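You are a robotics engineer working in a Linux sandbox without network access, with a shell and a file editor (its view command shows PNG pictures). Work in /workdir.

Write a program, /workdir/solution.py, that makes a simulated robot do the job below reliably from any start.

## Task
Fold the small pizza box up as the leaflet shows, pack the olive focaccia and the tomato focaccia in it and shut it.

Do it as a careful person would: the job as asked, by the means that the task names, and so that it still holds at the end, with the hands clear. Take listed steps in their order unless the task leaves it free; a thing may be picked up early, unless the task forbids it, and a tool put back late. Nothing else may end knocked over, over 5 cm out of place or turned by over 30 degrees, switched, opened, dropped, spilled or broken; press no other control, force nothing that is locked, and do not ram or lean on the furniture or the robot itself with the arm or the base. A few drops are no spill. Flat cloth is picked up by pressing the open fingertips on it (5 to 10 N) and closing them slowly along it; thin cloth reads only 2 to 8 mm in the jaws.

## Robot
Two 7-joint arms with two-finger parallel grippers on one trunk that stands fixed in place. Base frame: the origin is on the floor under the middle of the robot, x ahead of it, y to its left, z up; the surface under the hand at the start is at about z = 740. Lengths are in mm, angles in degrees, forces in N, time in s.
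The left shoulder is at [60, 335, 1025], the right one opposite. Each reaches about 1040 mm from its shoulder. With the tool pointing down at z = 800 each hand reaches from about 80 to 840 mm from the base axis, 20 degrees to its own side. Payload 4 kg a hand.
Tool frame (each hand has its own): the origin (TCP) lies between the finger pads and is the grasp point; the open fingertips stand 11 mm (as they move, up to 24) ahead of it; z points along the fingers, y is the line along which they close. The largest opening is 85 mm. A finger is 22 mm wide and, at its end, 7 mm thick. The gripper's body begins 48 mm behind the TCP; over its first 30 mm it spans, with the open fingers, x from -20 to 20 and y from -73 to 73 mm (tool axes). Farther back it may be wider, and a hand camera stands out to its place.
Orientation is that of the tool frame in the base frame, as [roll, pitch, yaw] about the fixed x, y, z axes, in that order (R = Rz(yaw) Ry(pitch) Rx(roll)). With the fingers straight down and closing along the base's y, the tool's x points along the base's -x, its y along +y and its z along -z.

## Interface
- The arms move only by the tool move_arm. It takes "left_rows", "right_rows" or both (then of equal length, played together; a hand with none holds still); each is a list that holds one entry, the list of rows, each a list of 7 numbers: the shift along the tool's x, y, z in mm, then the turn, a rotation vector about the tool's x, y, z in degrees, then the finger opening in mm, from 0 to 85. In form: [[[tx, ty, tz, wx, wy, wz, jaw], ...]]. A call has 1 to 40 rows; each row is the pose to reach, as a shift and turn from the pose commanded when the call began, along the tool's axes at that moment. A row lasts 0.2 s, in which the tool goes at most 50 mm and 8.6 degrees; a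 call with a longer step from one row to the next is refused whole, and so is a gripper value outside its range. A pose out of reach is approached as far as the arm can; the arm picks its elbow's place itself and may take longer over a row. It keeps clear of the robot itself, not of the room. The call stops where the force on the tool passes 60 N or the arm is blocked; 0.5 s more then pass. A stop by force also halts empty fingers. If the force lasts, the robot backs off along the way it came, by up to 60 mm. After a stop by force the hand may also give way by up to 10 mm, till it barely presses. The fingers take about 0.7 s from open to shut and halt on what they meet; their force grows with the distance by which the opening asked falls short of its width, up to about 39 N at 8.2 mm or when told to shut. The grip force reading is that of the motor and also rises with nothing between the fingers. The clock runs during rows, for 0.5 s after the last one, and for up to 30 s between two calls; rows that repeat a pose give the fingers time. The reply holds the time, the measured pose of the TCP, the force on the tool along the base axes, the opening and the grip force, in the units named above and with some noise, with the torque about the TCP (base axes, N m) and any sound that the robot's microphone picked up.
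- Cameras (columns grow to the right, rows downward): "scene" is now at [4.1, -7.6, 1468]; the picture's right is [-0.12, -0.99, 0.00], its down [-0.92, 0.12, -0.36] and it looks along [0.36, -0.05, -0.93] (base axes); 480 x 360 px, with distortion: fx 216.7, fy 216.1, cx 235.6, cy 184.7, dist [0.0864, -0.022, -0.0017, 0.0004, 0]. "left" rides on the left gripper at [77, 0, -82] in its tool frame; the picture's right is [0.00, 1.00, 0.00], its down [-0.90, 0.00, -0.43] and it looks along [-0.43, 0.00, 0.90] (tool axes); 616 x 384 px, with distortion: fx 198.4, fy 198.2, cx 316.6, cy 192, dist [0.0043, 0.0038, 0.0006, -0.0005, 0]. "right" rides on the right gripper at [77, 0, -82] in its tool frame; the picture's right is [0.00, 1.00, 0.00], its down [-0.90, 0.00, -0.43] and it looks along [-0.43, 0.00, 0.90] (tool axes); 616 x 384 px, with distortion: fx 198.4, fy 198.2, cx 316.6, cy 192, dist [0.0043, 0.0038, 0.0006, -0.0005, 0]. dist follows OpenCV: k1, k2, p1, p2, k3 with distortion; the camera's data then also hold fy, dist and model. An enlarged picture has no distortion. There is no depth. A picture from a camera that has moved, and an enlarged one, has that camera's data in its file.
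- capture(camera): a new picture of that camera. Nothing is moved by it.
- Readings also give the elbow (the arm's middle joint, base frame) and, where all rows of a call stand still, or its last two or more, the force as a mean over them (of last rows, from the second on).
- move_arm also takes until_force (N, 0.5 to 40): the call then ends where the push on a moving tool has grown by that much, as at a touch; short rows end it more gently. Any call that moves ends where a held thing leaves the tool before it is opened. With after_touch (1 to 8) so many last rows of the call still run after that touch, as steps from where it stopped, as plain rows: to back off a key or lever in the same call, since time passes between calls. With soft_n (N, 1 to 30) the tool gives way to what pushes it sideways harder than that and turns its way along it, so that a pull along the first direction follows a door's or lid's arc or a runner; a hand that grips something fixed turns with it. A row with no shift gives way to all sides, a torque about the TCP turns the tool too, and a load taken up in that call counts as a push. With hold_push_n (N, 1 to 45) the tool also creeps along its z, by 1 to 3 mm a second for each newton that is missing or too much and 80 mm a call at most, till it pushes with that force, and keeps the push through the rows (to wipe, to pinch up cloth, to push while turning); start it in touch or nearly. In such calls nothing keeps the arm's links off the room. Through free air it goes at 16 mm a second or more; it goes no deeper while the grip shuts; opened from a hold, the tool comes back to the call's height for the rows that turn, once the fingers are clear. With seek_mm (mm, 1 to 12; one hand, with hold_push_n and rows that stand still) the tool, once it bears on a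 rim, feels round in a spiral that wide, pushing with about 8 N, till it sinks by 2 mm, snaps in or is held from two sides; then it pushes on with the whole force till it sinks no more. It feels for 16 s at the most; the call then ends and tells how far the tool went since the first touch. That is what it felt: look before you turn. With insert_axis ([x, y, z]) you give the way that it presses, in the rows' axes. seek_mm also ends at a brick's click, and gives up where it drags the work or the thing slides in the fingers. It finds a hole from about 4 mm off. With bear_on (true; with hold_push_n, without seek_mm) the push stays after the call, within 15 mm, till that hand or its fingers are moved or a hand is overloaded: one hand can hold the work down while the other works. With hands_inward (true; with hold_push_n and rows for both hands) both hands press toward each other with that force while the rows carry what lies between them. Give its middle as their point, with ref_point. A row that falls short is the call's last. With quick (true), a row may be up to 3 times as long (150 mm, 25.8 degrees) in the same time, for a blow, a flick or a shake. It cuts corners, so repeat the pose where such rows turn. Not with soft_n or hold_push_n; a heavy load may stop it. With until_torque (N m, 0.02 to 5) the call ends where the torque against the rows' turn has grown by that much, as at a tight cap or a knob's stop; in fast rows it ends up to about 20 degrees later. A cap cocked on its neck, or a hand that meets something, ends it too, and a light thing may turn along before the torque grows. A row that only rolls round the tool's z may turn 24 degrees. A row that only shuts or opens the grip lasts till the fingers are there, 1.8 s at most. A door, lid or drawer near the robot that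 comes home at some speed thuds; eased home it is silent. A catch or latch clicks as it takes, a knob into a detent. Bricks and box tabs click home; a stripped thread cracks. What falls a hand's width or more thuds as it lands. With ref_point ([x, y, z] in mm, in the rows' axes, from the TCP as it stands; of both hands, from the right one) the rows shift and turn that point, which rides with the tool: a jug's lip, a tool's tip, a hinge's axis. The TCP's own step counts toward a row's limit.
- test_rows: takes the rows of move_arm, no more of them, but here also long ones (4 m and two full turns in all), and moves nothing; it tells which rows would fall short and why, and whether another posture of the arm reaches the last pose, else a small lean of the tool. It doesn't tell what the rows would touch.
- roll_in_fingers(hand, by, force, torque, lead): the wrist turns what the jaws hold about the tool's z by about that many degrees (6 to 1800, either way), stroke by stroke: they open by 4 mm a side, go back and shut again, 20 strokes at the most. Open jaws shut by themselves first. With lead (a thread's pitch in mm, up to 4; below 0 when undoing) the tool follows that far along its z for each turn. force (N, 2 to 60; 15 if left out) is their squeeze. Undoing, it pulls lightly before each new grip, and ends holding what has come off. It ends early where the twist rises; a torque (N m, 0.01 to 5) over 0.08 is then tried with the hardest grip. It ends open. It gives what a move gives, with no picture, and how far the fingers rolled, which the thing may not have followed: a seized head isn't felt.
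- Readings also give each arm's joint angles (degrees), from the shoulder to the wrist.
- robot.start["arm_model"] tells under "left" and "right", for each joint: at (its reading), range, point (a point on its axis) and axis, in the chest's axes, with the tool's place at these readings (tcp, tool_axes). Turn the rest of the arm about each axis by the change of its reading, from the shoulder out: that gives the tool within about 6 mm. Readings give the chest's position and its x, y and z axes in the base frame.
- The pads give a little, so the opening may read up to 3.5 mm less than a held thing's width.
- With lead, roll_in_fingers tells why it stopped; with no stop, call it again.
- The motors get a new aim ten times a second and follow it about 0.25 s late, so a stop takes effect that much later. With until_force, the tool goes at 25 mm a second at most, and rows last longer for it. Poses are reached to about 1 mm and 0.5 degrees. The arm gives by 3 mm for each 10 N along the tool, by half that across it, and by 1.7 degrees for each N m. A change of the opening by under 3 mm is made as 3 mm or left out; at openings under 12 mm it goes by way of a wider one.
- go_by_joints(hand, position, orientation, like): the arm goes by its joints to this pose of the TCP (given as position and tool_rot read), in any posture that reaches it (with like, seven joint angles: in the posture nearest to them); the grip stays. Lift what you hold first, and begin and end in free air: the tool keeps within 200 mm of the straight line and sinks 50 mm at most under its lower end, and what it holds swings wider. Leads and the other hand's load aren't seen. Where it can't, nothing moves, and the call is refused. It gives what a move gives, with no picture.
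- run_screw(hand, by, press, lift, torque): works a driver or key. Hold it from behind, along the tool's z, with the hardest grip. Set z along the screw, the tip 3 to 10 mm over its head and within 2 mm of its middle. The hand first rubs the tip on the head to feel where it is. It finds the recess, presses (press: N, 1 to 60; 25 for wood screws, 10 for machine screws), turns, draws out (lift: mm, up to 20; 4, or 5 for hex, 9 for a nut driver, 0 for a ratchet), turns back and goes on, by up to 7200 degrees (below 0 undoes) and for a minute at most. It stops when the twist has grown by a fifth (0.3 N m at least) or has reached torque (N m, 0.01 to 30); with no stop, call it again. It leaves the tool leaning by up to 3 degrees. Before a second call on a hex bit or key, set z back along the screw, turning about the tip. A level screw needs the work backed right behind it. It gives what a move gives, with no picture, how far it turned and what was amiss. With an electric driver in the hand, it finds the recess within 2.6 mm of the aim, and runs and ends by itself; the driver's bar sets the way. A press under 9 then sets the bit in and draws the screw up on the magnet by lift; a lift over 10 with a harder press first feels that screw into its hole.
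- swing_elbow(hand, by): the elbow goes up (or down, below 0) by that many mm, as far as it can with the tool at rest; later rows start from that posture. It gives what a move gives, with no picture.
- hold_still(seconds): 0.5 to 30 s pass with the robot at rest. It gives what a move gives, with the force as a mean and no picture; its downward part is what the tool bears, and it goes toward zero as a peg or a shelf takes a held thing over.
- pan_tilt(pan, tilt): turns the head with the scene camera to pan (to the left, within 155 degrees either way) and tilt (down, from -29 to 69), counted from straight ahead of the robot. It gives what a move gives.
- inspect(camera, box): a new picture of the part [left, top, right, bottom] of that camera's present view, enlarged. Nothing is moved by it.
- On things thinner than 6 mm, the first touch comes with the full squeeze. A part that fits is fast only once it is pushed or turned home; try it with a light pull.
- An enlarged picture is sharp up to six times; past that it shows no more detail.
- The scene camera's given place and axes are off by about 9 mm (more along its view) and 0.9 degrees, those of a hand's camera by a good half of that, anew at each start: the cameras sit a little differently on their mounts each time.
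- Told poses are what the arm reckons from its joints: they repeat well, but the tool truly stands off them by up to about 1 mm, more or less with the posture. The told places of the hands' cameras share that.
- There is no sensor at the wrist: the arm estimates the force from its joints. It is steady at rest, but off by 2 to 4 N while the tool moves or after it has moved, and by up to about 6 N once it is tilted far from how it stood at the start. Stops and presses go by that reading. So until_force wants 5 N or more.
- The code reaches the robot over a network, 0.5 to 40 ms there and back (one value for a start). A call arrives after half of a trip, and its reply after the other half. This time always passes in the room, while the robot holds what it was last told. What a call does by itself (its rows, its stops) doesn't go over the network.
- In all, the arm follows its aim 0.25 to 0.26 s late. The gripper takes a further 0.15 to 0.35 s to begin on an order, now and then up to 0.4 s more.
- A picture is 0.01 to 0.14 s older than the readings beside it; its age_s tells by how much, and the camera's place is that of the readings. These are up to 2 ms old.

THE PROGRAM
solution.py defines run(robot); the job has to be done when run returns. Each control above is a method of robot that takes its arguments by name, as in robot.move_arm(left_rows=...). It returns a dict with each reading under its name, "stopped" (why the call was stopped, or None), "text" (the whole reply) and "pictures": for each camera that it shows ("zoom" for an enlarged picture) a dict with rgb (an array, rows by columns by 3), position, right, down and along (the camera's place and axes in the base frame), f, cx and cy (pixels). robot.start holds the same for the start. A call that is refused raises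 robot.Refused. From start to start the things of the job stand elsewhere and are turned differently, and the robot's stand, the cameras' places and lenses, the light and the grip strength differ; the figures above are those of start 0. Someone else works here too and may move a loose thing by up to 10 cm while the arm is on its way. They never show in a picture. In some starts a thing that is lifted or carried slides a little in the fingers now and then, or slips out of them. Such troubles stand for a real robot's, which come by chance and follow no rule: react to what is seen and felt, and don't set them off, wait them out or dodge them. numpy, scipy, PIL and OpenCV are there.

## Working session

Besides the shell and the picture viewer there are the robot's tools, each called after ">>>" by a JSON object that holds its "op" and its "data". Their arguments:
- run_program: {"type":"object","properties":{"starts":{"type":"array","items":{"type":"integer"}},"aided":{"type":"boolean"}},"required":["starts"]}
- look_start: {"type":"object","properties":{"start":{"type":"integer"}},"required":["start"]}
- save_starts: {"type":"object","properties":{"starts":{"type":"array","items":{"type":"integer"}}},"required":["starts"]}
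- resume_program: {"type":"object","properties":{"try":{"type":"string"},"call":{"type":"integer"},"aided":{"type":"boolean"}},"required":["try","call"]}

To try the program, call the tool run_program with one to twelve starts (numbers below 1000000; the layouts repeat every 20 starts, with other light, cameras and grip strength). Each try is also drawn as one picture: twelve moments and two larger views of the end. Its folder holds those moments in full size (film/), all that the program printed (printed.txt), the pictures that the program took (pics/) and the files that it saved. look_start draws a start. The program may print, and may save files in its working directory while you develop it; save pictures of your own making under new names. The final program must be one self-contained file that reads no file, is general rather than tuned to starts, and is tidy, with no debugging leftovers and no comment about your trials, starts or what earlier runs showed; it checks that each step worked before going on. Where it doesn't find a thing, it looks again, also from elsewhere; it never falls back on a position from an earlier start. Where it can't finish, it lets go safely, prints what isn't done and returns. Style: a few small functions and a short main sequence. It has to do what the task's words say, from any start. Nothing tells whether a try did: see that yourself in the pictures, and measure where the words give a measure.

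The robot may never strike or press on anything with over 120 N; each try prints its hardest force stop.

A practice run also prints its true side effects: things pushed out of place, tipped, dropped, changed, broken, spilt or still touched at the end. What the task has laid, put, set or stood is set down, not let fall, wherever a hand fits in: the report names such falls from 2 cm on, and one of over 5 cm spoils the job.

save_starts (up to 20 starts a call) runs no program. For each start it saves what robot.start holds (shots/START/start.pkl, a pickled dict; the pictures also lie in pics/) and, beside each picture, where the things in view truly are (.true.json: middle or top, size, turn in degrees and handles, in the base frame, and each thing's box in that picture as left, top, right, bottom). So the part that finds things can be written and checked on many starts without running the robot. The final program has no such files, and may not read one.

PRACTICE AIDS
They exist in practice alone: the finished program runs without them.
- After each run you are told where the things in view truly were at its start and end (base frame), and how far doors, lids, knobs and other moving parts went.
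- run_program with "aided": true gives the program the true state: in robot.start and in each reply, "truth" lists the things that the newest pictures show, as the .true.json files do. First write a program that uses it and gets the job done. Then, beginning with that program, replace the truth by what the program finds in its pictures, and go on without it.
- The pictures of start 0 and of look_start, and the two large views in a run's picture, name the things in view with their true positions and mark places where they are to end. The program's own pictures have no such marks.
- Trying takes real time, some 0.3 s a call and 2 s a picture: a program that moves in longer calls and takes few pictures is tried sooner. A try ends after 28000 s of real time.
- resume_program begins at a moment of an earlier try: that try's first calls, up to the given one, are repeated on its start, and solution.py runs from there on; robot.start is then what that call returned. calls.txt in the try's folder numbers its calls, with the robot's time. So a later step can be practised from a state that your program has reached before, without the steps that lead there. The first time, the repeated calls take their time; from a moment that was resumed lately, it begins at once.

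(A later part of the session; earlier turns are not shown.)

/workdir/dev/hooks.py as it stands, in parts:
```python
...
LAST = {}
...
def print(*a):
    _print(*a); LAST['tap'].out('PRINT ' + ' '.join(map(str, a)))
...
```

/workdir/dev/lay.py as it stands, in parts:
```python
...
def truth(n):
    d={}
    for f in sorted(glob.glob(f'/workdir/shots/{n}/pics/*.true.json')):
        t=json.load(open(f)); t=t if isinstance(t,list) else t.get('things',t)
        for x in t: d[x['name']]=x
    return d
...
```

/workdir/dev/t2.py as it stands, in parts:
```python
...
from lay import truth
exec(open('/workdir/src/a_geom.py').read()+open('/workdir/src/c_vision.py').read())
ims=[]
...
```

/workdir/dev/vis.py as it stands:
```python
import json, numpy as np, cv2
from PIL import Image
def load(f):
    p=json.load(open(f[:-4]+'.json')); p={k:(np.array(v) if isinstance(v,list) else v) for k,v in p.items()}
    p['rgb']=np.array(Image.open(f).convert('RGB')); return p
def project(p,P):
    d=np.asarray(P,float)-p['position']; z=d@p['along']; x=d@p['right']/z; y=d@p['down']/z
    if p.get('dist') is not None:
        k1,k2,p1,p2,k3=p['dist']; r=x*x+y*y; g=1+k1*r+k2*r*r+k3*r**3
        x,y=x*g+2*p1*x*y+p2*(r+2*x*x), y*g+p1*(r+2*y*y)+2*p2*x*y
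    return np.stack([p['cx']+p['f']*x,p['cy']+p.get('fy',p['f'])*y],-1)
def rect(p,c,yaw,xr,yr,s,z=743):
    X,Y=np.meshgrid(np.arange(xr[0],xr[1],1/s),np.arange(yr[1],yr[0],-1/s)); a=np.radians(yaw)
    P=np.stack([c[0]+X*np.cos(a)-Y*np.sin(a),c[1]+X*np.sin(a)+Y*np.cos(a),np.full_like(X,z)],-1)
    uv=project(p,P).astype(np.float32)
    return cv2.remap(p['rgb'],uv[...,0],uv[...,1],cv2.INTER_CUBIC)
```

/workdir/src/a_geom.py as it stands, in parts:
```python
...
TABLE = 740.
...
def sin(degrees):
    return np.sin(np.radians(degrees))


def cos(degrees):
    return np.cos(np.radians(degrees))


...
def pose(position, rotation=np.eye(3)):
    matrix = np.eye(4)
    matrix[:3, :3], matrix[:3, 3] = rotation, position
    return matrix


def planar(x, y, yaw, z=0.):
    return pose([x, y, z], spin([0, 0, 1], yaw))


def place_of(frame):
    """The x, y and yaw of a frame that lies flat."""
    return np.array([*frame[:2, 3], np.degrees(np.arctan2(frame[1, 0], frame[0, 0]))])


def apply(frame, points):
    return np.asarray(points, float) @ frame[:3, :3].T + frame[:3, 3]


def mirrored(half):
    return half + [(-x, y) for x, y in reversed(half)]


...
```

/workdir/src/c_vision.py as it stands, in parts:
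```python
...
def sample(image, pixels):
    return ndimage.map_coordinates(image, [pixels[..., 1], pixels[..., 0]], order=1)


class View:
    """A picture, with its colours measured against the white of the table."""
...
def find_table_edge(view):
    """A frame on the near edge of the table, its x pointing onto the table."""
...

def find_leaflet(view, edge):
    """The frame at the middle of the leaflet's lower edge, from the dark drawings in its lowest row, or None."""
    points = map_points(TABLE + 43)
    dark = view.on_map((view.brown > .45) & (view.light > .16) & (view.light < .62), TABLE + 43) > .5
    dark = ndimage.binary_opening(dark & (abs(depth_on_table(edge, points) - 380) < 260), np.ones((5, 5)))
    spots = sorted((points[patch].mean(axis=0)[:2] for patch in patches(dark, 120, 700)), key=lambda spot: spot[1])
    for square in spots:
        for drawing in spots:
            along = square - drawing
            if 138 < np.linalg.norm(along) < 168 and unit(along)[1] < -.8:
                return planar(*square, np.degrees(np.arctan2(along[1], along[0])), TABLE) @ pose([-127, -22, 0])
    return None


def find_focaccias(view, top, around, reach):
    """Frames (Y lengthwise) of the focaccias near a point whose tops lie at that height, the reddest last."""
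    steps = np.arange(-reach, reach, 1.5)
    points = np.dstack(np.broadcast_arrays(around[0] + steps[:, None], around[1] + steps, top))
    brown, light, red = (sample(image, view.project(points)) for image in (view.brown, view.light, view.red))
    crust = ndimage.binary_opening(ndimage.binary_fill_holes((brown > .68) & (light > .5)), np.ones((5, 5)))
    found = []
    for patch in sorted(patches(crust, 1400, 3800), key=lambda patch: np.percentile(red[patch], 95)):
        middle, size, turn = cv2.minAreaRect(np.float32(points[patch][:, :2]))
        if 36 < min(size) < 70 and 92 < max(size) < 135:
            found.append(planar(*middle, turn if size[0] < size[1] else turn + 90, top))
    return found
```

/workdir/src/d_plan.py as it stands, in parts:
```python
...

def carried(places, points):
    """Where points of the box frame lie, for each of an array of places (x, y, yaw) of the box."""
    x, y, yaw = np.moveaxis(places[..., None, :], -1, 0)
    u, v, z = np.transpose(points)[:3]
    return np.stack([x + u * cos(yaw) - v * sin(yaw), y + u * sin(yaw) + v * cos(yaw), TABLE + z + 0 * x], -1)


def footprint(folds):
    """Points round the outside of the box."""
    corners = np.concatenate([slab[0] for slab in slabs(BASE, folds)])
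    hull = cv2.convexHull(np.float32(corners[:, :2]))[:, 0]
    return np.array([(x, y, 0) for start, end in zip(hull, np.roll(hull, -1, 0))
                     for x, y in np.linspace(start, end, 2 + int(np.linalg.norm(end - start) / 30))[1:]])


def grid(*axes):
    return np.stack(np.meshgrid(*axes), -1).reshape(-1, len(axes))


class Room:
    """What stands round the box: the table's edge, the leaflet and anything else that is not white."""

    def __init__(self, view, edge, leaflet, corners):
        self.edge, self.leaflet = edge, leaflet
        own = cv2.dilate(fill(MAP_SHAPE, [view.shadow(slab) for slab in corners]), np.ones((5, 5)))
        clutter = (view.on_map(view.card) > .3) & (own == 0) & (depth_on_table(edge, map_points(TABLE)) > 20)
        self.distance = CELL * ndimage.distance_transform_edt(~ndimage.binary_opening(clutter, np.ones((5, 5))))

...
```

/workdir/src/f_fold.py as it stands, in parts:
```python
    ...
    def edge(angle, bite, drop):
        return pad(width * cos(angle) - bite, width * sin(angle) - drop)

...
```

>>> {"op": "run_program", "data": {"starts": [8,3,13,9], "aided": true}}

```text
start 8: the program ran to its end; ended at 149 s after 71 calls; force stops 0; side effects: none; picture: runs/042_start8/film.png
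truly, at the start (base frame, mm): small pizza box middle [515.0, 166.0, 741.0], turned -92.0 degrees; olive focaccia middle [566.0, -148.0, 758.0], turned 90.0 degrees; small pizza box inside top [517.0, 166.0, 743.0], turned -92.0 degrees; tomato focaccia middle [562.0, -64.0, 758.0], turned 94.0 degrees; focaccia board middle [564.0, -106.0, 744.0], turned 92.0 degrees; small pizza box left side middle [519.0, 280.0, 741.0], turned to 0.0 degrees (shut 90.0, open 0.0); small pizza box left front ear middle [412.0, 283.0, 741.0], turned to -0.0 degrees (shut 90.0, open 0.0); small pizza box front wall middle [409.0, 170.0, 741.0], turned to -0.0 degrees (shut 90.0, open 0.0); small pizza box wall top middle [381.0, 171.0, 741.0], turned to -0.0 degrees (shut 90.0, open 0.0); small pizza box left back ear middle [625.0, 276.0, 741.0], turned to 0.0 degrees (shut 90.0, open 0.0); small pizza box back wall middle [622.0, 162.0, 741.0], turned to -0.0 degrees (shut 90.0, open 0.0); small pizza box inner wall middle [354.0, 172.0, 741.0], turned to 0.0 degrees (shut 90.0, open 0.0); small pizza box right side middle [511.0, 52.0, 741.0], turned to 0.0 degrees (shut 90.0, open 0.0); small pizza box right front ear middle [404.0, 56.0, 741.0], turned to -0.0 degrees (shut 90.0, open 0.0); small pizza box right back ear middle [617.0, 49.0, 741.0], turned to 0.0 degrees (shut 90.0, open 0.0); small yellow t-shirt middle [698.0, -411.0, 772.0], its own corners (two of the hem, then the upper outer ends) [[619.0, -415.0, 741.0], [691.0, -407.0, 741.0], [747.0, -509.0, 741.0], [643.0, -334.0, 741.0]], the middle of its top edge [782.0, -434.0, 745.0], 21% lying open
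truly, at the end (base frame, mm): small pizza box middle [515.0, 167.0, 742.0], turned -91.0 degrees; olive focaccia middle [566.0, -148.0, 758.0], turned 90.0 degrees; small pizza box inside top [516.0, 167.0, 743.0], turned -91.0 degrees; tomato focaccia middle [562.0, -64.0, 758.0], turned 94.0 degrees; small pizza box right back ear middle [601.0, 95.0, 772.0], turned to 70.1 degrees (shut 90.0, open 0.0); small pizza box left back ear middle [604.0, 234.0, 771.0], turned to 69.2 degrees (shut 90.0, open 0.0); small pizza box left side middle [517.0, 262.0, 766.0], turned to 77.4 degrees (shut 90.0, open 0.0); small pizza box right side middle [512.0, 72.0, 765.0], turned to 75.7 degrees (shut 90.0, open 0.0); focaccia board middle [564.0, -106.0, 744.0], turned 92.0 degrees; small pizza box left front ear middle [428.0, 237.0, 771.0], turned to 69.3 degrees (shut 90.0, open 0.0); small pizza box right front ear middle [424.0, 101.0, 772.0], turned to 68.2 degrees (shut 90.0, open 0.0); small pizza box right lid wing middle [723.0, 59.0, 742.0], turned to 0.0 degrees (shut 90.0, open 0.0); small pizza box back wall middle [621.0, 165.0, 742.0], turned to 0.0 degrees (shut 90.0, open 0.0); small pizza box left lid wing middle [728.0, 265.0, 742.0], turned to 0.0 degrees (shut 90.0, open 0.0); small pizza box lid middle [722.0, 162.0, 742.0], turned to -0.0 degrees (shut 90.0, open 0.0); small pizza box front wall middle [409.0, 170.0, 742.0], turned to 0.1 degrees (shut 90.0, open 0.0)
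truly, parts that move: small pizza box left side turns from 90 (shut) to 0 (open) degrees: 0 at the start, 0 to 145.4 on the way, 77.4 at the end; small pizza box left front ear turns from 90 (shut) to 0 (open) degrees: -0 at the start, -27.7 to 137.9 on the way, 69.3 at the end; small pizza box front wall turns from 90 (shut) to 0 (open) degrees: -0 at the start, -0 to 0.3 on the way, 0.1 at the end; small pizza box wall top turns from 90 (shut) to 0 (open) degrees: -0 at the start, -0 to -0 on the way, 0 at the end; small pizza box left back ear turns from 90 (shut) to 0 (open) degrees: 0 at the start, -27.7 to 138.3 on the way, 69.2 at the end; small pizza box back wall turns from 90 (shut) to 0 (open) degrees: -0 at the start, -0 to 0.1 on the way, 0 at the end; small pizza box inner wall turns from 90 (shut) to 0 (open) degrees: 0 at the start, 0 to 0 on the way, -0 at the end; small pizza box right side turns from 90 (shut) to 0 (open) degrees: 0 at the start, 0 to 147.1 on the way, 75.7 at the end
Not done: dev stop

start 3: the program ran to its end; ended at 5 s after 3 calls; force stops 0; side effects: none; picture: runs/042_start3/film.png
truly, at the start (base frame, mm): small pizza box middle [376.0, 197.0, 741.0], turned -10.0 degrees; olive focaccia middle [340.0, -131.0, 758.0], turned 66.0 degrees; small pizza box inside top [377.0, 199.0, 743.0], turned -10.0 degrees; tomato focaccia middle [371.0, -53.0, 758.0], turned 70.0 degrees; small pizza box right lid wing middle [513.0, 388.0, 741.0], turned to 0.0 degrees (shut 90.0, open 0.0); small pizza box right back ear middle [506.0, 283.0, 741.0], turned to 0.0 degrees (shut 90.0, open 0.0); small pizza box lid middle [411.0, 402.0, 741.0], turned to 0.0 degrees (shut 90.0, open 0.0); small pizza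 box back wall middle [394.0, 302.0, 741.0], turned to -0.0 degrees (shut 90.0, open 0.0); small pizza box lid flap middle [427.0, 497.0, 741.0], turned to 0.0 degrees (shut 90.0, open 0.0); small pizza box right side middle [489.0, 179.0, 741.0], turned to 0.0 degrees (shut 90.0, open 0.0); focaccia board middle [356.0, -92.0, 744.0], turned 68.0 degrees; small pizza box left lid wing middle [309.0, 422.0, 741.0], turned to 0.0 degrees (shut 90.0, open 0.0); pizza box leaflet middle [740.0, 555.0, 873.0], turned -97.0 degrees; small pizza box left back ear middle [282.0, 320.0, 741.0], turned to 0.0 degrees (shut 90.0, open 0.0); small pizza box right front ear middle [471.0, 73.0, 741.0], turned to -0.0 degrees (shut 90.0, open 0.0); small pizza box inner wall middle [350.0, 38.0, 741.0], turned to -0.0 degrees (shut 90.0, open 0.0)
truly, at the end (base frame, mm): small pizza box middle [376.0, 197.0, 741.0], turned -10.0 degrees; olive focaccia middle [340.0, -131.0, 758.0], turned 66.0 degrees; small pizza box inside top [377.0, 199.0, 743.0], turned -10.0 degrees; tomato focaccia middle [371.0, -53.0, 758.0], turned 70.0 degrees; small pizza box lid middle [411.0, 402.0, 741.0], turned to 0.0 degrees (shut 90.0, open 0.0); small pizza box right lid wing middle [513.0, 388.0, 741.0], turned to 0.0 degrees (shut 90.0, open 0.0); small pizza box back wall middle [394.0, 302.0, 741.0], turned to -0.0 degrees (shut 90.0, open 0.0); small pizza box right back ear middle [506.0, 283.0, 741.0], turned to 0.0 degrees (shut 90.0, open 0.0); small pizza box lid flap middle [427.0, 497.0, 741.0], turned to 0.0 degrees (shut 90.0, open 0.0); small pizza box left lid wing middle [309.0, 422.0, 741.0], turned to 0.0 degrees (shut 90.0, open 0.0); small pizza box inner wall middle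 [350.0, 38.0, 741.0], turned to -0.0 degrees (shut 90.0, open 0.0); small pizza box right front ear middle [471.0, 73.0, 741.0], turned to -0.0 degrees (shut 90.0, open 0.0); small pizza box wall top middle [354.0, 65.0, 741.0], turned to -0.0 degrees (shut 90.0, open 0.0); focaccia board middle [356.0, -92.0, 744.0], turned 68.0 degrees; small pizza box front wall middle [359.0, 93.0, 741.0], turned to -0.0 degrees (shut 90.0, open 0.0); small pizza box left back ear middle [282.0, 320.0, 741.0], turned to 0.0 degrees (shut 90.0, open 0.0)
truly, parts that move: small pizza box right lid wing turns from 90 (shut) to 0 (open) degrees: 0 at the start, 0 to 0 on the way, 0 at the end; small pizza box right back ear turns from 90 (shut) to 0 (open) degrees: 0 at the start, 0 to 0 on the way, 0 at the end; small pizza box lid turns from 90 (shut) to 0 (open) degrees: 0 at the start, 0 to 0 on the way, 0 at the end; small pizza box back wall turns from 90 (shut) to 0 (open) degrees: -0 at the start, -0 to -0 on the way, -0 at the end; small pizza box lid flap turns from 90 (shut) to 0 (open) degrees: 0 at the start, 0 to 0 on the way, 0 at the end; small pizza box right side turns from 90 (shut) to 0 (open) degrees: 0 at the start, 0 to 0 on the way, 0 at the end; small pizza box left lid wing turns from 90 (shut) to 0 (open) degrees: 0 at the start, 0 to 0 on the way, 0 at the end; small pizza box left back ear turns from 90 (shut) to 0 (open) degrees: 0 at the start, 0 to 0 on the way, 0 at the end
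Not done: stopped in row 11 (left hand): the arm was blocked (arm near the other arm); the commanded pose is now the measured one

start 13: the program ran to its end; ended at 195 s after 107 calls; force stops 0; side effects: none; picture: runs/042_start13/film.png
truly, at the start (base frame, mm): small pizza box middle [436.0, 177.0, 741.0], turned 20.0 degrees; olive focaccia middle [405.0, -146.0, 758.0], turned -69.0 degrees; small pizza box inside top [435.0, 178.0, 743.0], turned 20.0 degrees; tomato focaccia middle [438.0, -223.0, 758.0], turned -65.0 degrees; focaccia board middle [421.0, -184.0, 744.0], turned -67.0 degrees; small pizza box right side middle [543.0, 215.0, 741.0], turned to 0.0 degrees (shut 90.0, open 0.0); small pizza box right back ear middle [507.0, 315.0, 741.0], turned to 0.0 degrees (shut 90.0, open 0.0); small pizza box back wall middle [400.0, 277.0, 741.0], turned to -0.0 degrees (shut 90.0, open 0.0); small pizza box right front ear middle [579.0, 114.0, 741.0], turned to -0.0 degrees (shut 90.0, open 0.0); small pizza box front wall middle [472.0, 77.0, 741.0], turned to -0.0 degrees (shut 90.0, open 0.0); small pizza box wall top middle [481.0, 50.0, 741.0], turned to -0.0 degrees (shut 90.0, open 0.0); small pizza box left side middle [329.0, 138.0, 741.0], turned to 0.0 degrees (shut 90.0, open 0.0); small pizza box inner wall middle [491.0, 25.0, 741.0], turned to -0.0 degrees (shut 90.0, open 0.0); small pizza box right lid wing middle [462.0, 410.0, 741.0], turned to 0.0 degrees (shut 90.0, open 0.0); small pizza box lid middle [365.0, 371.0, 741.0], turned to -0.0 degrees (shut 90.0, open 0.0); small pizza box left back ear middle [293.0, 237.0, 741.0], turned to 0.0 degrees (shut 90.0, open 0.0)
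truly, at the end (base frame, mm): small pizza box middle [516.0, 80.0, 742.0], turned -93.0 degrees; olive focaccia middle [405.0, -146.0, 758.0], turned -69.0 degrees; small pizza box inside top [518.0, 80.0, 743.0], turned -93.0 degrees; tomato focaccia middle [438.0, -223.0, 758.0], turned -65.0 degrees; small pizza box right back ear middle [601.0, 6.0, 772.0], turned to 69.5 degrees (shut 90.0, open 0.0); small pizza box left back ear middle [607.0, 147.0, 772.0], turned to 68.9 degrees (shut 90.0, open 0.0); small pizza box left side middle [521.0, 175.0, 765.0], turned to 75.6 degrees (shut 90.0, open 0.0); small pizza box right side middle [512.0, -15.0, 765.0], turned to 74.7 degrees (shut 90.0, open 0.0); small pizza box left front ear middle [431.0, 153.0, 772.0], turned to 69.3 degrees (shut 90.0, open 0.0); small pizza box right lid wing middle [722.0, -32.0, 742.0], turned to 0.1 degrees (shut 90.0, open 0.0); small pizza box right front ear middle [425.0, 16.0, 772.0], turned to 69.6 degrees (shut 90.0, open 0.0); small pizza box back wall middle [622.0, 76.0, 742.0], turned to 0.0 degrees (shut 90.0, open 0.0); small pizza box left lid wing middle [731.0, 174.0, 742.0], turned to 0.1 degrees (shut 90.0, open 0.0); small pizza box lid middle [723.0, 71.0, 742.0], turned to -0.0 degrees (shut 90.0, open 0.0); focaccia board middle [421.0, -184.0, 744.0], turned -67.0 degrees; small pizza box front wall middle [410.0, 85.0, 742.0], turned to 0.2 degrees (shut 90.0, open 0.0)
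truly, parts that move: small pizza box right side turns from 90 (shut) to 0 (open) degrees: 0 at the start, 0 to 147.4 on the way, 74.7 at the end; small pizza box right back ear turns from 90 (shut) to 0 (open) degrees: 0 at the start, -28.9 to 138.5 on the way, 69.5 at the end; small pizza box back wall turns from 90 (shut) to 0 (open) degrees: -0 at the start, -0 to 0.1 on the way, 0 at the end; small pizza box right front ear turns from 90 (shut) to 0 (open) degrees: -0 at the start, -28.9 to 138.5 on the way, 69.6 at the end; small pizza box front wall turns from 90 (shut) to 0 (open) degrees: -0 at the start, -0 to 0.4 on the way, 0.2 at the end; small pizza box wall top turns from 90 (shut) to 0 (open) degrees: -0 at the start, -0 to 0.1 on the way, 0.1 at the end; small pizza box left side turns from 90 (shut) to 0 (open) degrees: 0 at the start, 0 to 147.7 on the way, 75.6 at the end; small pizza box inner wall turns from 90 (shut) to 0 (open) degrees: -0 at the start, -0 to -0 on the way, -0 at the end
Not done: dev stop

start 9: the program ran to its end; ended at 5 s after 3 calls; force stops 0; side effects: none; picture: runs/042_start9/film.png
truly, at the start (base frame, mm): small pizza box middle [505.0, 229.0, 741.0], turned -94.0 degrees; olive focaccia middle [586.0, -69.0, 758.0], turned 74.0 degrees; small pizza box inside top [507.0, 229.0, 743.0], turned -94.0 degrees; tomato focaccia middle [606.0, 13.0, 758.0], turned 78.0 degrees; small pizza box left side middle [514.0, 343.0, 741.0], turned to 0.0 degrees (shut 90.0, open 0.0); small pizza box left front ear middle [407.0, 350.0, 741.0], turned to -0.0 degrees (shut 90.0, open 0.0); small pizza box left back ear middle [619.0, 335.0, 741.0], turned to 0.0 degrees (shut 90.0, open 0.0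); small pizza box front wall middle [399.0, 237.0, 741.0], turned to -0.0 degrees (shut 90.0, open 0.0); focaccia board middle [596.0, -28.0, 744.0], turned 76.0 degrees; small pizza box back wall middle [611.0, 222.0, 741.0], turned to -0.0 degrees (shut 90.0, open 0.0); small pizza box wall top middle [372.0, 239.0, 741.0], turned to -0.0 degrees (shut 90.0, open 0.0); small pizza box inner wall middle [344.0, 241.0, 741.0], turned to -0.0 degrees (shut 90.0, open 0.0); small pizza box left lid wing middle [723.0, 317.0, 741.0], turned to 0.0 degrees (shut 90.0, open 0.0); pizza box leaflet middle [751.0, 602.0, 873.0], turned -85.0 degrees; small pizza box right side middle [497.0, 116.0, 741.0], turned to 0.0 degrees (shut 90.0, open 0.0); small pizza box lid middle [712.0, 214.0, 741.0], turned to 0.0 degrees (shut 90.0, open 0.0)
truly, at the end (base frame, mm): small pizza box middle [505.0, 229.0, 741.0], turned -94.0 degrees; olive focaccia middle [586.0, -69.0, 758.0], turned 74.0 degrees; small pizza box inside top [507.0, 229.0, 743.0], turned -94.0 degrees; tomato focaccia middle [606.0, 13.0, 758.0], turned 78.0 degrees; small pizza box left side middle [514.0, 343.0, 741.0], turned to 0.0 degrees (shut 90.0, open 0.0); small pizza box left back ear middle [619.0, 335.0, 741.0], turned to 0.0 degrees (shut 90.0, open 0.0); small pizza box left front ear middle [407.0, 350.0, 741.0], turned to -0.0 degrees (shut 90.0, open 0.0); focaccia board middle [596.0, -28.0, 744.0], turned 76.0 degrees; small pizza box right side middle [497.0, 116.0, 741.0], turned to 0.0 degrees (shut 90.0, open 0.0); small pizza box back wall middle [611.0, 222.0, 741.0], turned to -0.0 degrees (shut 90.0, open 0.0); small pizza box right front ear middle [390.0, 124.0, 741.0],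 turned to -0.0 degrees (shut 90.0, open 0.0); small pizza box front wall middle [399.0, 237.0, 741.0], turned to -0.0 degrees (shut 90.0, open 0.0); small pizza box right back ear middle [603.0, 108.0, 741.0], turned to 0.0 degrees (shut 90.0, open 0.0); small pizza box wall top middle [372.0, 239.0, 741.0], turned to -0.0 degrees (shut 90.0, open 0.0); small pizza box left lid wing middle [723.0, 317.0, 741.0], turned to 0.0 degrees (shut 90.0, open 0.0); small pizza box inner wall middle [344.0, 241.0, 741.0], turned to -0.0 degrees (shut 90.0, open 0.0)
truly, parts that move: small pizza box left side turns from 90 (shut) to 0 (open) degrees: 0 at the start, 0 to 0 on the way, 0 at the end; small pizza box left front ear turns from 90 (shut) to 0 (open) degrees: -0 at the start, -0 to -0 on the way, -0 at the end; small pizza box left back ear turns from 90 (shut) to 0 (open) degrees: 0 at the start, 0 to 0 on the way, 0 at the end; small pizza box front wall turns from 90 (shut) to 0 (open) degrees: -0 at the start, -0 to -0 on the way, -0 at the end; small pizza box back wall turns from 90 (shut) to 0 (open) degrees: -0 at the start, -0 to -0 on the way, -0 at the end; small pizza box wall top turns from 90 (shut) to 0 (open) degrees: -0 at the start, -0 to -0 on the way, -0 at the end; small pizza box inner wall turns from 90 (shut) to 0 (open) degrees: -0 at the start, -0 to -0 on the way, -0 at the end; small pizza box left lid wing turns from 90 (shut) to 0 (open) degrees: 0 at the start, 0 to 0 on the way, 0 at the end
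Not done: left hand out of reach, approached as far as the arm can: row 10 (row 10: joint 6, 7 at its end (1 is at the shoulder); short by 3.0 mm and 6.0 degrees)
```

```bash
cd /workdir; cat runs/042_start13/log.txt | cut -c1-200; echo; grep -E "==|survey|wanted" runs/042_start8/log.txt | cut -c1-200; for n in 3 9; do cat runs/042_start$n/log.txt | cut -c1-300; done
```

```text
3 views_from_above:575 board=(421,-184,744,-67) olive=(405,-146,758,-69) box=(436,177,741,20) tomat=(438,-223,758,-65)
4 views_from_above:575 
7 views_from_above:575 
10 == blank t=12 box=[434.8,176.7,19.6] err=[-1.3,0.1,-0.4]  share=0.68
survey edge=[272.0,0.0,0.0] leaflet=[777.0,214.0,-87.0] true=[]
12 drag_blank:639  |rF[-2,-4,0]
13 drag_blank:639 box=(436,177,742,20) |lF[-2,2,17] |rF[-3,-4,10]
14 drag_blank:639 box=(448,142,742,-9)
wanted [435.0,146.0,-20.0]
15 views_from_above:575 
17 == look t=21 box=[447.2,142.0,-9.1] err=[-0.8,-0.1,-0.1]  share=0.70
18 drag_blank:639  |lF[1,1,3]
19 drag_blank:639  |lF[-2,3,15] |rF[-1,-3,8]
20 drag_blank:639 box=(448,112,742,-39)
wanted [435.0,118.0,-49.0]
21 views_from_above:575 
23 == look t=30 box=[447.2,112.1,-39.0] err=[-0.7,-0.5,-0.0]  share=0.73
24 drag_blank:639  |rF[0,-3,-1]
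25 drag_blank:639 box=(448,112,741,-39) |lF[-1,1,16] |rF[0,-4,11]
26 drag_blank:639 box=(436,109,742,-72)
wanted [429.0,115.0,-79.0]
27 views_from_above:575 
29 == look t=39 box=[435.7,109.3,-72.2] err=[-0.3,-0.2,-0.2]  share=0.82
30 drag_blank:639 
31 drag_blank:639 box=(436,109,741,-72) |lF[-2,1,15] |rF[-2,-4,10]
32 drag_blank:639 box=(457,74,742,-81) |rF[0,-4,-1]
wanted [456.0,75.0,-83.0]
33 views_from_above:575  |lF[2,1,3]
35 == look t=47 box=[457.0,73.7,-81.1] err=[0.3,-0.0,-0.1]  share=0.87
36 drag_blank:639 
37 drag_blank:639 box=(457,74,741,-81) |lF[-2,0,13] |rF[0,-3,10]
38 drag_blank:639 box=(516,81,742,-91)
wanted [516.0,80.0,-94.0]
39 views_from_above:575  |rF[-1,-3,1]
41 == look t=56 box=[516.1,80.7,-91.2] err=[0.3,0.1,-0.2]  share=1.00
42 drag_blank:639 
43 drag_blank:639 box=(516,81,741,-91) |lF[-4,1,12] |rF[-4,-4,10]
44 drag_blank:639 box=(517,80,742,-93)
wanted [516.0,80.0,-94.0]
45 views_from_above:575  |rF[0,-4,0]
47 == look t=64 box=[517.2,79.3,-92.9] err=[0.6,0.2,0.1]  share=0.99
47 ## fold_side (1,)
48 hold_down:594 
49 hold_down:594  |rF[1,-3,0]
50 press:248 box=(517,80,741,-93) |lF[-1,1,20] |lG72.4/7
51 press:250  |lF[-2,4,33] |lG75.2/15
52 crease:692  |lF[-2,4,32] |lG75.2/16 |rF[-3,-2,5]
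53 crease:693  |lF[-2,4,32] |lG75.2/15 |rF[-2,-16,8] |rG52.4/8
54 crease:694 RS=42 |lF[-2,4,32] |lG75.2/15 |rF[-4,-15,7] |rG52.4/8
55 crease:695 RS=17 |lF[-3,4,33] |lG75.2/15
56 crease:696 RS=135 |lF[-1,5,32] |lG74.8/14 |rF[-2,-11,4]
57 crease:699 RBE=-29 RFE=-29 RS=147 box=(518,82,741,-93) |lF[-3,5,33] |lG75.6/16 |rF[-3,-24,12] |rG56.0/12
58 crease:702 RBE=-10 RFE=-10 RS=78 |lF[-3,6,30] |lG75.2/16
59 views_from_above:575 box=(517,82,742,-93) TEXT stopped in row 3 (left hand): the held thing left the tool; the commanded pose is now the measured one
60 views_from_above:575  |rF[1,-3,2]
61 views_from_above:575 
63 == look t=96 box=[517.5,81.2,-92.6] err=[0.7,0.6,0.4]  share=0.93
63 ## fold_side (-1,)
64 hold_down:594  |rF[-2,-3,0]
65 hold_down:594  |rF[0,-4,1]
66 press:248 box=(517,82,741,-93) |rF[-2,-4,17] |rG72.4/6
67 press:250  |rF[-5,-9,32] |rG75.2/15
68 crease:692  |lF[0,0,7] |lG50.4/1 |rF[-5,-9,32] |rG75.6/14
69 crease:693  |lF[0,16,6] |lG52.8/9 |rF[-5,-9,32] |rG75.6/15
70 crease:694 LS=46 |lF[-2,14,8] |lG52.4/8 |rF[-5,-9,32] |rG75.6/15
71 crease:695 LS=19 |rF[-5,-9,32] |rG75.6/15
72 crease:696 LBE=-1 LFE=-2 LS=135 |lF[0,8,6] |lG50.4/1 |rF[-4,-10,31] |rG75.2/14
73 crease:699 LBE=-31 LFE=-31 LS=148 box=(518,80,741,-93) |lF[2,14,8] |lG55.6/8 |rF[-3,-9,31] |rG75.6/15
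74 crease:702 LBE=-11 LFE=-11 LS=79 box=(518,81,741,-93) |rF[-3,-10,32] |rG75.6/16
75 views_from_above:575 LS=78 box=(517,80,742,-93) |lF[1,3,0] |rF[-1,-3,0] TEXT stopped in row 3 (right hand): the held thing left the tool; the commanded pose is now the measured one
76 views_from_above:575 
77 views_from_above:575  |rF[-3,-2,2]
79 == look t=130 box=[517.6,80.3,-92.8] err=[-0.3,0.6,0.2]  share=0.84
79 ## fold_ears (1,)
80 hold_down:594  |rF[-1,-3,-1]
81 hold_down:594 
82 press:248 box=(517,80,741,-93) |lF[-2,1,23]
83 press:250  |lF[-1,1,18]
84 fold_ears:724  |lF[-1,1,18]
85 fold_ears:725 RFE=138 |lF[-1,2,19]
86 fold_ears:726 RFE=70 RS=74 |lF[-1,1,18]
87 fold_ears:724  |lF[-1,1,19]
88 fold_ears:725 RBE=138 RS=78 |lF[-1,1,18]
89 fold_ears:726 RBE=70 RS=75 |lF[-1,1,19]
90 views_from_above:575 box=(517,81,742,-93)
91 views_from_above:575 
93 == look t=163 box=[517.1,80.6,-92.8] err=[0.4,0.1,0.2] RFE=64/70 share=0.92
93 ## fold_ears (-1,)
94 hold_down:594  |rF[0,-3,1]
95 hold_down:594  |rF[0,-3,3]
96 press:248 box=(517,81,741,-93) |rF[-3,-5,20]
97 press:250  |rF[-2,-4,17]
98 fold_ears:724  |rF[-2,-4,17]
99 fold_ears:725 LFE=139 LS=80 |rF[-2,-4,17]
100 fold_ears:726 LFE=69 LS=75 |rF[-2,-4,17]
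101 fold_ears:724  |rF[-2,-4,17]
102 fold_ears:725 LBE=138 LS=78 |rF[-2,-4,17]
103 fold_ears:726 LBE=69 LS=76 |lF[-1,3,2] |rF[-2,-4,17]
104 views_from_above:575 box=(516,80,742,-93)
105 views_from_above:575 
107 == look t=195 box=[516.7,80.2,-92.8] err=[-0.2,0.6,0.2] RFE=64/70 LFE=62/69 LBE=74/69 share=0.98
107 ## fold_front ()
PRINT Not done: dev stop

10 == blank t=12 box=[514.9,166.4,-92.2] err=[-0.4,-0.1,-0.2]  share=0.93
survey edge=[272.0,0.0,0.0] leaflet=[664.0,-668.0,-75.0] true=[[621.0,377.0,-82.0]]
27 == look t=47 box=[515.8,168.8,-91.8] err=[0.2,-0.2,0.2]  share=0.93
43 == look t=84 box=[515.1,168.7,-91.9] err=[-0.7,0.1,-0.9]  share=0.83
57 == look t=116 box=[514.7,168.4,-91.8] err=[-0.4,-0.3,-0.8]  share=0.90
71 == look t=149 box=[514.6,167.6,-91.7] err=[-0.6,-0.4,-0.7] LFE=58/69 share=0.97
3 views_from_above:575 board=(356,-92,744,68) olive=(340,-131,758,66) leafl=(740,555,873,-97) box=(376,197,741,-10) tomat=(371,-53,758,70) TEXT stops so far: 1 / stopped in row 11 (left hand): the arm was blocked (arm near the other arm); the commanded pose is now the measured one
PRINT Not done: stopped in row 11 (left hand): the arm was blocked (arm near the other arm); the commanded pose is now the measured one
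3 views_from_above:575 board=(596,-28,744,76) olive=(586,-69,758,74) leafl=(751,602,873,-85) box=(505,229,741,-94) tomat=(606,13,758,78) TEXT left hand out of reach,approached as far as the arm can: row 10 (row 10: joint 6,7 at its end (1 is at the shoulder); short by 3.0 mm and 6.0 degree
PRINT Not done: left hand out of reach,approached as far as the arm can: row 10 (row 10: joint 6,7 at its end (1 is at the shoulder); short by 3.0 mm and 6.0 degrees)
```

```bash
cd /workdir; python3 - <<'P'
import pickle,numpy as np
np.set_printoptions(precision=0,suppress=True,linewidth=200)
for n in range(20):
    s=pickle.load(open(f'shots/{n}/start.pkl','rb'))
    print(n,*[np.array(s[k]) for k in ('left_position','left_joint angles','right_position','right_joint angles','chest position')])
print(s['arm_model']['left'])
P
```

```text
0 [ 425.  174. 1082.] [ -1.  14. -31.  86.   7.  82. 150.] [ 423. -182. 1063.] [-19.  19. -56.  89.  16.  80. 141.] [  -0.    0. 1025.]
1 [ 492.  231. 1034.] [ -6.  22. -27.  84.  10.  76. 158.] [ 488. -240. 1034.] [-27.  31. -63.  85.  27.  81. 143.] [   0.   -0. 1025.]
2 [ 468.  276. 1015.] [-33.  27. -60.  92.  24.  75. 149.] [ 502. -209. 1059.] [-16.  28. -52.  78.  22.  84. 146.] [   0.    0. 1025.]
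3 [ 508.  372. 1004.] [  20.   24.   37.   89.  -15.   73. -160.] [ 453.  -78. 1060.] [ 22.  23. -16.  76.   6.  82. 142.] [  -0.   -0. 1025.]
4 [ 490.  236. 1036.] [-14.  23. -39.  84.  14.  77. 154.] [ 438. -137. 1069.] [ -2.  20. -41.  83.  13.  82. 140.] [  -0.   -0. 1025.]
5 [ 506.  199. 1033.] [ -7.  26. -37.  80.  16.  79. 150.] [ 495. -225. 1061.] [-24.  31. -64.  79.  28.  86. 142.] [  -0.   -0. 1025.]
6 [ 494.  568. 1022.] [  -7.   29.   37.   77.  -17.   79. -137.] [ 376.  -19. 1070.] [ 44.  18.  -0.  80.   0.  82. 136.] [   0.    0. 1025.]
7 [ 470.  273. 1011.] [-36.  33. -71.  92.  32.  78. 141.] [ 523. -147. 1019.] [ -0.  32. -38.  75.  19.  79. 143.] [   0.   -0. 1025.]
8 [ 494.  228. 1028.] [ -7.  22. -29.  85.  11.  76. 157.] [ 505. -200.  995.] [-14.  32. -50.  85.  25.  75. 142.] [  -0.    0. 1025.]
9 [ 510.  385. 1040.] [  35.   32.   70.   84.  -30.   85. -145.] [ 442. -127. 1048.] [  2.  21. -37.  84.  13.  78. 140.] [  -0.    0. 1025.]
10 [ 419.  190. 1072.] [ -3.  13. -30.  89.   6.  80. 152.] [ 494. -227. 1056.] [-24.  31. -64.  80.  28.  86. 142.] [   0.    0. 1025.]
11 [511. 362. 996.] [  35.   31.   63.   90.  -28.   76. -149.] [ 523. -148.  982.] [ -0.  33. -36.  80.  20.  74. 142.] [  -0.   -0. 1025.]
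12 [ 501.  212. 1012.] [-15.  29. -47.  84.  21.  76. 146.] [ 482. -251. 1011.] [-25.  27. -54.  90.  22.  75. 148.] [  -0.    0. 1025.]
13 [ 498.  219. 1011.] [-26.  38. -71.  85.  36.  82. 134.] [ 511. -184.  996.] [-11.  33. -48.  83.  24.  76. 141.] [  -0.    0. 1025.]
14 [ 477.  262. 1004.] [-33.  33. -68.  92.  31.  77. 141.] [ 444. -122. 1074.] [  8.  20. -30.  80.  10.  83. 143.] [   0.   -0. 1025.]
15 [ 531.  114. 1010.] [  8.  33. -29.  72.  16.  79. 144.] [ 492. -391. 1050.] [  36.   28.   70.   86.  -26.   84. -145.] [   0.   -0. 1025.]
16 [ 503.  521. 1053.] [  -0.   26.   38.   76.  -16.   83. -143.] [ 376.  -10. 1052.] [ 44.  20.  -2.  82.   1.  79. 134.] [   0.   -0. 1025.]
17 [488. 239. 989.] [-14.  25. -38.  91.  16.  69. 153.] [ 498. -217.  991.] [-18.  31. -52.  88.  25.  73. 143.] [   0.   -0. 1025.]
18 [ 442.  318. 1082.] [126. -42.  77.  91.  41.  98. 134.] [ 450.  -93. 1076.] [ 16.  22. -23.  76.   8.  84. 142.] [  -0.   -0. 1024.]
19 [ 502.  374. 1031.] [  17.   21.   34.   86.  -12.   76. -163.] [ 444. -120. 1056.] [  4.  22. -36.  82.  13.  80. 140.] [  -0.    0. 1025.]
{'at': [17.29, 21.1, 33.51, 86.14, -11.79, 76.4, -162.75], 'range': [[-175.0, 175.0], [-126.0, 126.0], [-175.0, 175.0], [2.0, 145.0], [-175.0, 175.0], [-117.0, 117.0], [-175.0, 175.0]], 'point': [[60.0, 330.0, -128.4], [61.6, 335.1, 0.0], [135.8, 318.7, 196.3], [209.7, 290.1, 391.3], [404.7, 344.1, 340.7], [503.0, 374.5, 315.6], [502.8, 374.2, 148.1]], 'axis': [[0.0, 0.0, -1.0], [0.2972, 0.9548, 0.0], [0.3438, -0.107, 0.9329], [-0.2439, 0.9492, 0.1988], [0.9279, 0.288, -0.2367], [-0.2964, 0.9551, 0.0002], [-0.0016, -0.0003, -1.0]], 'slides': [False, False, False, False, False, False, False], 'tcp': [502.6, 374.2, 6.1], 'tool_axes': [[-1.0, 0.0001, 0.0016], [0.0001, 1.0, -0.0003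], [-0.0016, -0.0003, -1.0]]}
```

```bash
cd /workdir; ls runs/042_start8/pics | head -30 | tr '\n' ' '; python3 - <<'P'
import cv2,glob,numpy as np
rows=[]
for n in (8,13):
    fs=sorted(glob.glob(f'runs/042_start{n}/pics/*.png'))
    sc=[f for f in fs if 'scene' in f][-1]; le=[f for f in fs if 'left' in f and f<sc][-1]
    a=cv2.resize(cv2.imread(sc),(640,480)); b=cv2.resize(cv2.imread(le),(770,480))
    rows.append(np.hstack([a,b])); print(sc,le)
cv2.imwrite('/tmp/m.png',np.vstack(rows))
P
```

```text
000_left.json 000_left.png 000_right.json 000_right.png 000_scene.json 000_scene.png 002_scene.json 002_scene.png 006_left.json 006_left.png 007_right.json 007_right.png 009_left.json 009_left.png 010_right.json 010_right.png 011_scene.json 011_scene.png 012_scene.json 012_scene.png 032_left.json 032_left.png 033_right.json 033_right.png 054_left.json 054_left.png 055_right.json 055_right.png 073_left.json 073_left.png runs/042_start8/pics/012_scene.png runs/042_start8/pics/009_left.png
runs/042_start13/pics/012_scene.png runs/042_start13/pics/009_left.png
```

View /tmp/m.png

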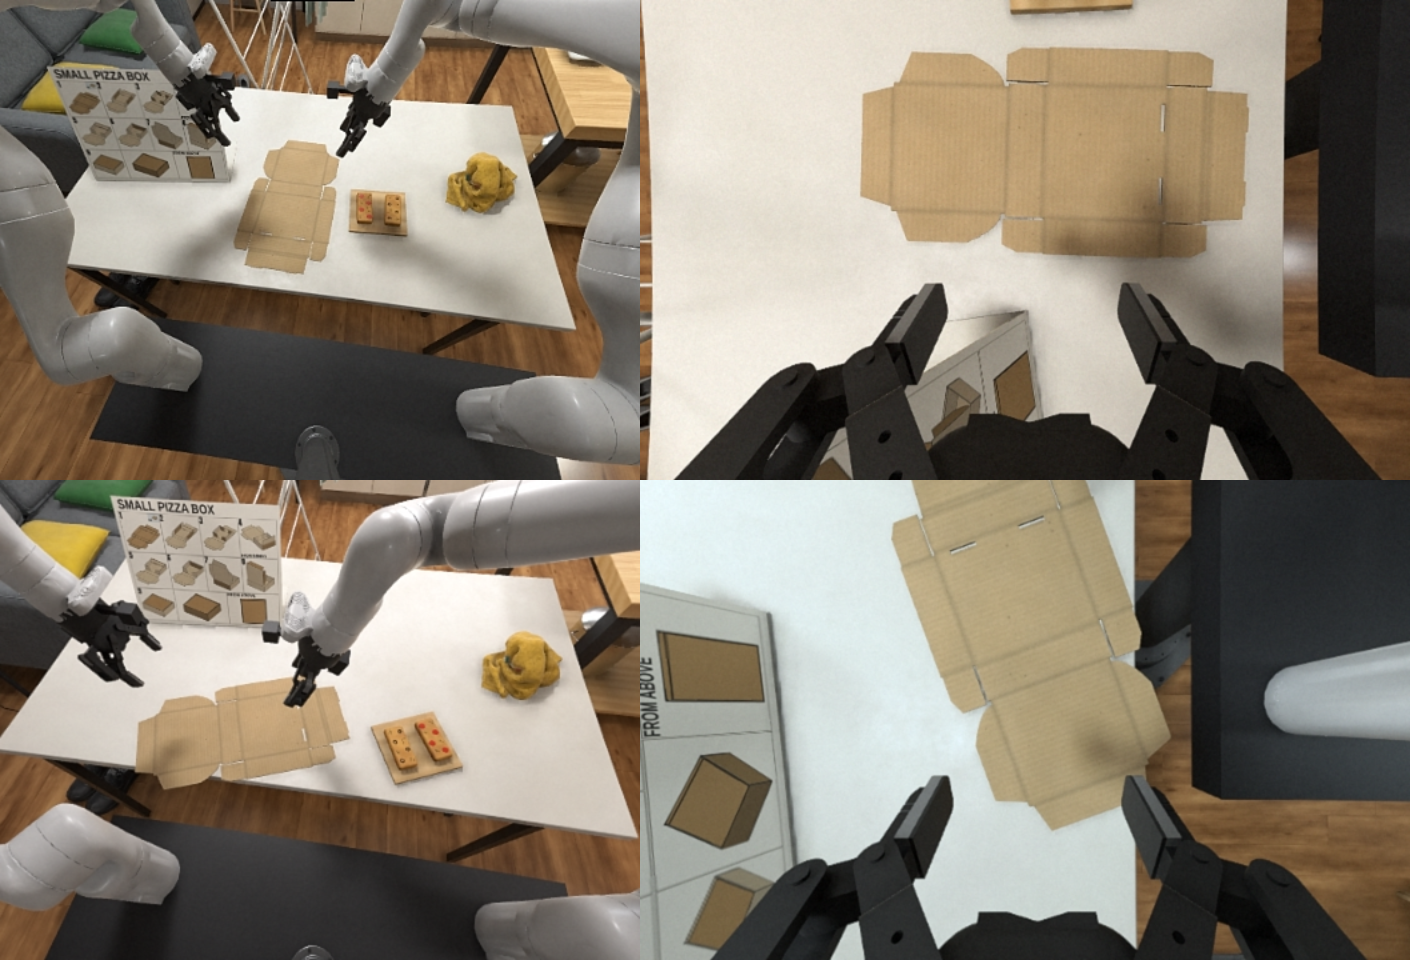

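```bash
cd /workdir; cat > dev/off.py <<'P'
import sys,glob,pickle,json,time; sys.path.insert(0,'/workdir/dev')
from vis import load
from lay import truth
exec(''.join(open(f).read() for f in sorted(glob.glob('/workdir/src/*.py'))))
np.set_printoptions(precision=1,suppress=True,linewidth=200)
def state(run,n=None):
    fs=sorted(glob.glob(f'/workdir/runs/{run}/state_*.pkl'),key=lambda f:int(f.split('_')[-1][:-4]))
    return pickle.load(open(fs[0] if n is None else f'/workdir/runs/{run}/state_{n}.pkl','rb'))
def pics(run,cam=''): return sorted(glob.glob(f'/workdir/runs/{run}/pics/*{cam}.png'))
def view(run,f): return View(load(f),state(run)['state']['mounts'][f[:-4].split('_')[-1]])
P
python3 - <<'P'
exec(open('dev/off.py').read())
def rectify(p,v,F):
    u,w=np.meshgrid(np.arange(-240,240,.7),np.arange(320,-40,-.7))
    px=v.project(apply(F,np.dstack([u,w*sin(27),w*cos(27)]))).astype(np.float32)
    im=cv2.remap(cv2.undistort(p['rgb'],v.lens,p['dist']),px[...,0],px[...,1],cv2.INTER_CUBIC)
    for a in range(-200,201,50): cv2.putText(im,str(a),(int((a+240)/.7)-12,505),0,.4,(255,0,0)); cv2.line(im,(int((a+240)/.7),480),(int((a+240)/.7),492),(255,0,0))
    for a in range(0,301,50): cv2.putText(im,str(a),(0,int((320-a)/.7)+4),0,.4,(255,0,0)); cv2.line(im,(25,int((320-a)/.7)),(38,int((320-a)/.7)),(255,0,0))
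    return im
f=pics('042_start8','scene')[-1]; v=view('042_start8',f)
a=rectify(load(f),v,planar(621,377,-82,TABLE)@pose([-210,0,0]))
s=pickle.load(open('shots/3/start.pkl','rb')); t=truth(3)['pizza box leaflet']
b=rectify(s['pictures']['left'],View(s['pictures']['left']),planar(*t['centre'][:2],t['yaw'],TABLE)@pose([0,-96.5,0]))
cv2.imwrite('/tmp/m.png',np.hstack([a,b])[...,::-1])
P
```

```text
(no output)
```

View /tmp/m.png

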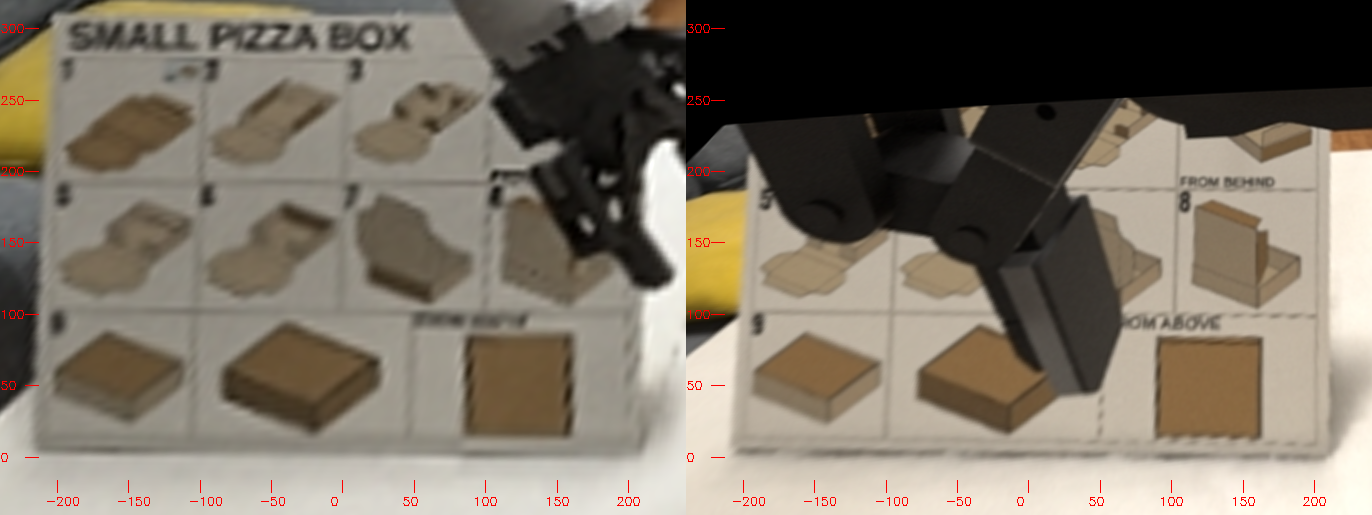

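```bash
cd /workdir; python3 - <<'P'
s=open('src/d_plan.py').read()
a=s.index('def carried'); b=s.index('def footprint'); carried=s[a:b]; s=s[:a]+s[b:]
a=s.index('def grid'); b=s.index('class Room'); grid=s[a:b]; s=s[:a]+s[b:]
open('src/d_plan.py','w').write(s)
g=open('src/a_geom.py').read()
g=g.replace('def mirrored',carried.replace('Where points of the box frame lie, for each of an array of places (x, y, yaw) of the box.','Where the points of a thing lie, for each of an array of its places (x, y, yaw) on the table.')+grid+'def mirrored')
open('src/a_geom.py','w').write(g)
s=open('src/c_vision.py').read()
a=s.index('def find_leaflet'); b=s.index('def find_focaccias')
s=s[:a]+'''# Spots on the leaflet, across from its middle and up from its lower edge: on the drawings, and between them.
DRAWN = [(-175, 62), (-140, 62), (-65, 55), (10, 55), (-28, 80), (-28, 30), (100, 28), (100, 72), (150, 28), (150, 72),
         (-165, 130), (-65, 130), (40, 145), (135, 145), (-165, 215), (-130, 240), (-65, 215), (70, 245)]
PLAIN = [(-100, 60), (45, 55), (74, 55), (178, 28), (178, 72), (-157, 5), (-28, 3), (125, 2), (-100, 125), (0, 125),
         (-60, 92), (10, 92), (125, 98), (-100, 205), (0, 205), (-180, 175)]


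def find_leaflet(view, edge):
    """The frame at the middle of the lower edge of the leaflet, which leans back by 27 degrees, or None."""
    places = grid(np.arange(160, 600, 8) + edge[0, 3], np.arange(-700, 900, 8), np.arange(-123, -56, 3))
    ink = np.clip(view.brown, 0, .6) * ndimage.gaussian_filter(view.light > .15, 1, output=float)
    drawn, plain = (sample(ink, view.project(carried(places, [(u, w * sin(27), w * cos(27)) for u, w in spots]))).mean(-1)
                    for spots in (DRAWN, PLAIN))
    best = np.argmax(drawn - 1.5 * plain)
    LAST['leaf'] = drawn[best], plain[best]
    return planar(*places[best], TABLE) if drawn[best] - 1.5 * plain[best] > .2 else None


'''+s[b:]
open('src/c_vision.py','w').write(s)
P
python3 - <<'P'
exec(open('dev/off.py').read()); LAST={}
def show(tag,v):
    t0=time.time(); L=find_leaflet(v,find_table_edge(v)); print(tag,None if L is None else place_of(L@pose([210,0,0])).round(),np.round(LAST['leaf'],2).tolist(),f'{time.time()-t0:.0f}s',end=' | ')
for n in (8,13): show(n,view(f'042_start{n}',pics(f'042_start{n}','scene')[-1]))
print()
for n in range(20): show(n,View(pickle.load(open(f'shots/{n}/start.pkl','rb'))['pictures']['scene'])); n%3==2 and print()
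P
```

```text
8 [625. 381. -81.] [0.43, 0.03] 1s | 13 [774. 211. -84.] [0.44, 0.04] 1s | 
0 [553. 354. -93.] [0.34, 0.02] 1s | 1 [ 590.  329. -105.] [0.42, 0.02] 1s | 2 [771. 260. -66.] [0.3, 0.03] 1s | 
3 [618. 347. -96.] [0.36, 0.05] 1s | 4 [742. 249. -75.] [0.34, 0.05] 1s | 5 [ 647.  364. -108.] [0.35, 0.01] 1s | 
6 [523. 466. -90.] [0.32, 0.03] 1s | 7 [ 637.  391. -102.] [0.36, 0.06] 1s | 8 [649. 381. -81.] [0.43, 0.03] 1s | 
9 [674. 403. -84.] [0.36, 0.02] 1s | 10 [663. 298. -90.] [0.42, 0.09] 1s | 11 [ 582.  412. -108.] [0.29, 0.02] 1s | 
12 [684. 346. -90.] [0.39, 0.03] 1s | 13 [774. 219. -84.] [0.29, 0.03] 1s | 14 [651. 338. -87.] [0.38, 0.06] 1s | 
15 [569. 266. -93.] [0.43, 0.04] 1s | 16 [631. 482. -87.] [0.35, 0.04] 1s | 17 [621. 363. -96.] [0.27, 0.02] 1s | 
18 [677. 397. -81.] [0.35, 0.01] 1s | 19 [595. 418. -93.] [0.39, 0.01] 1s | 
```

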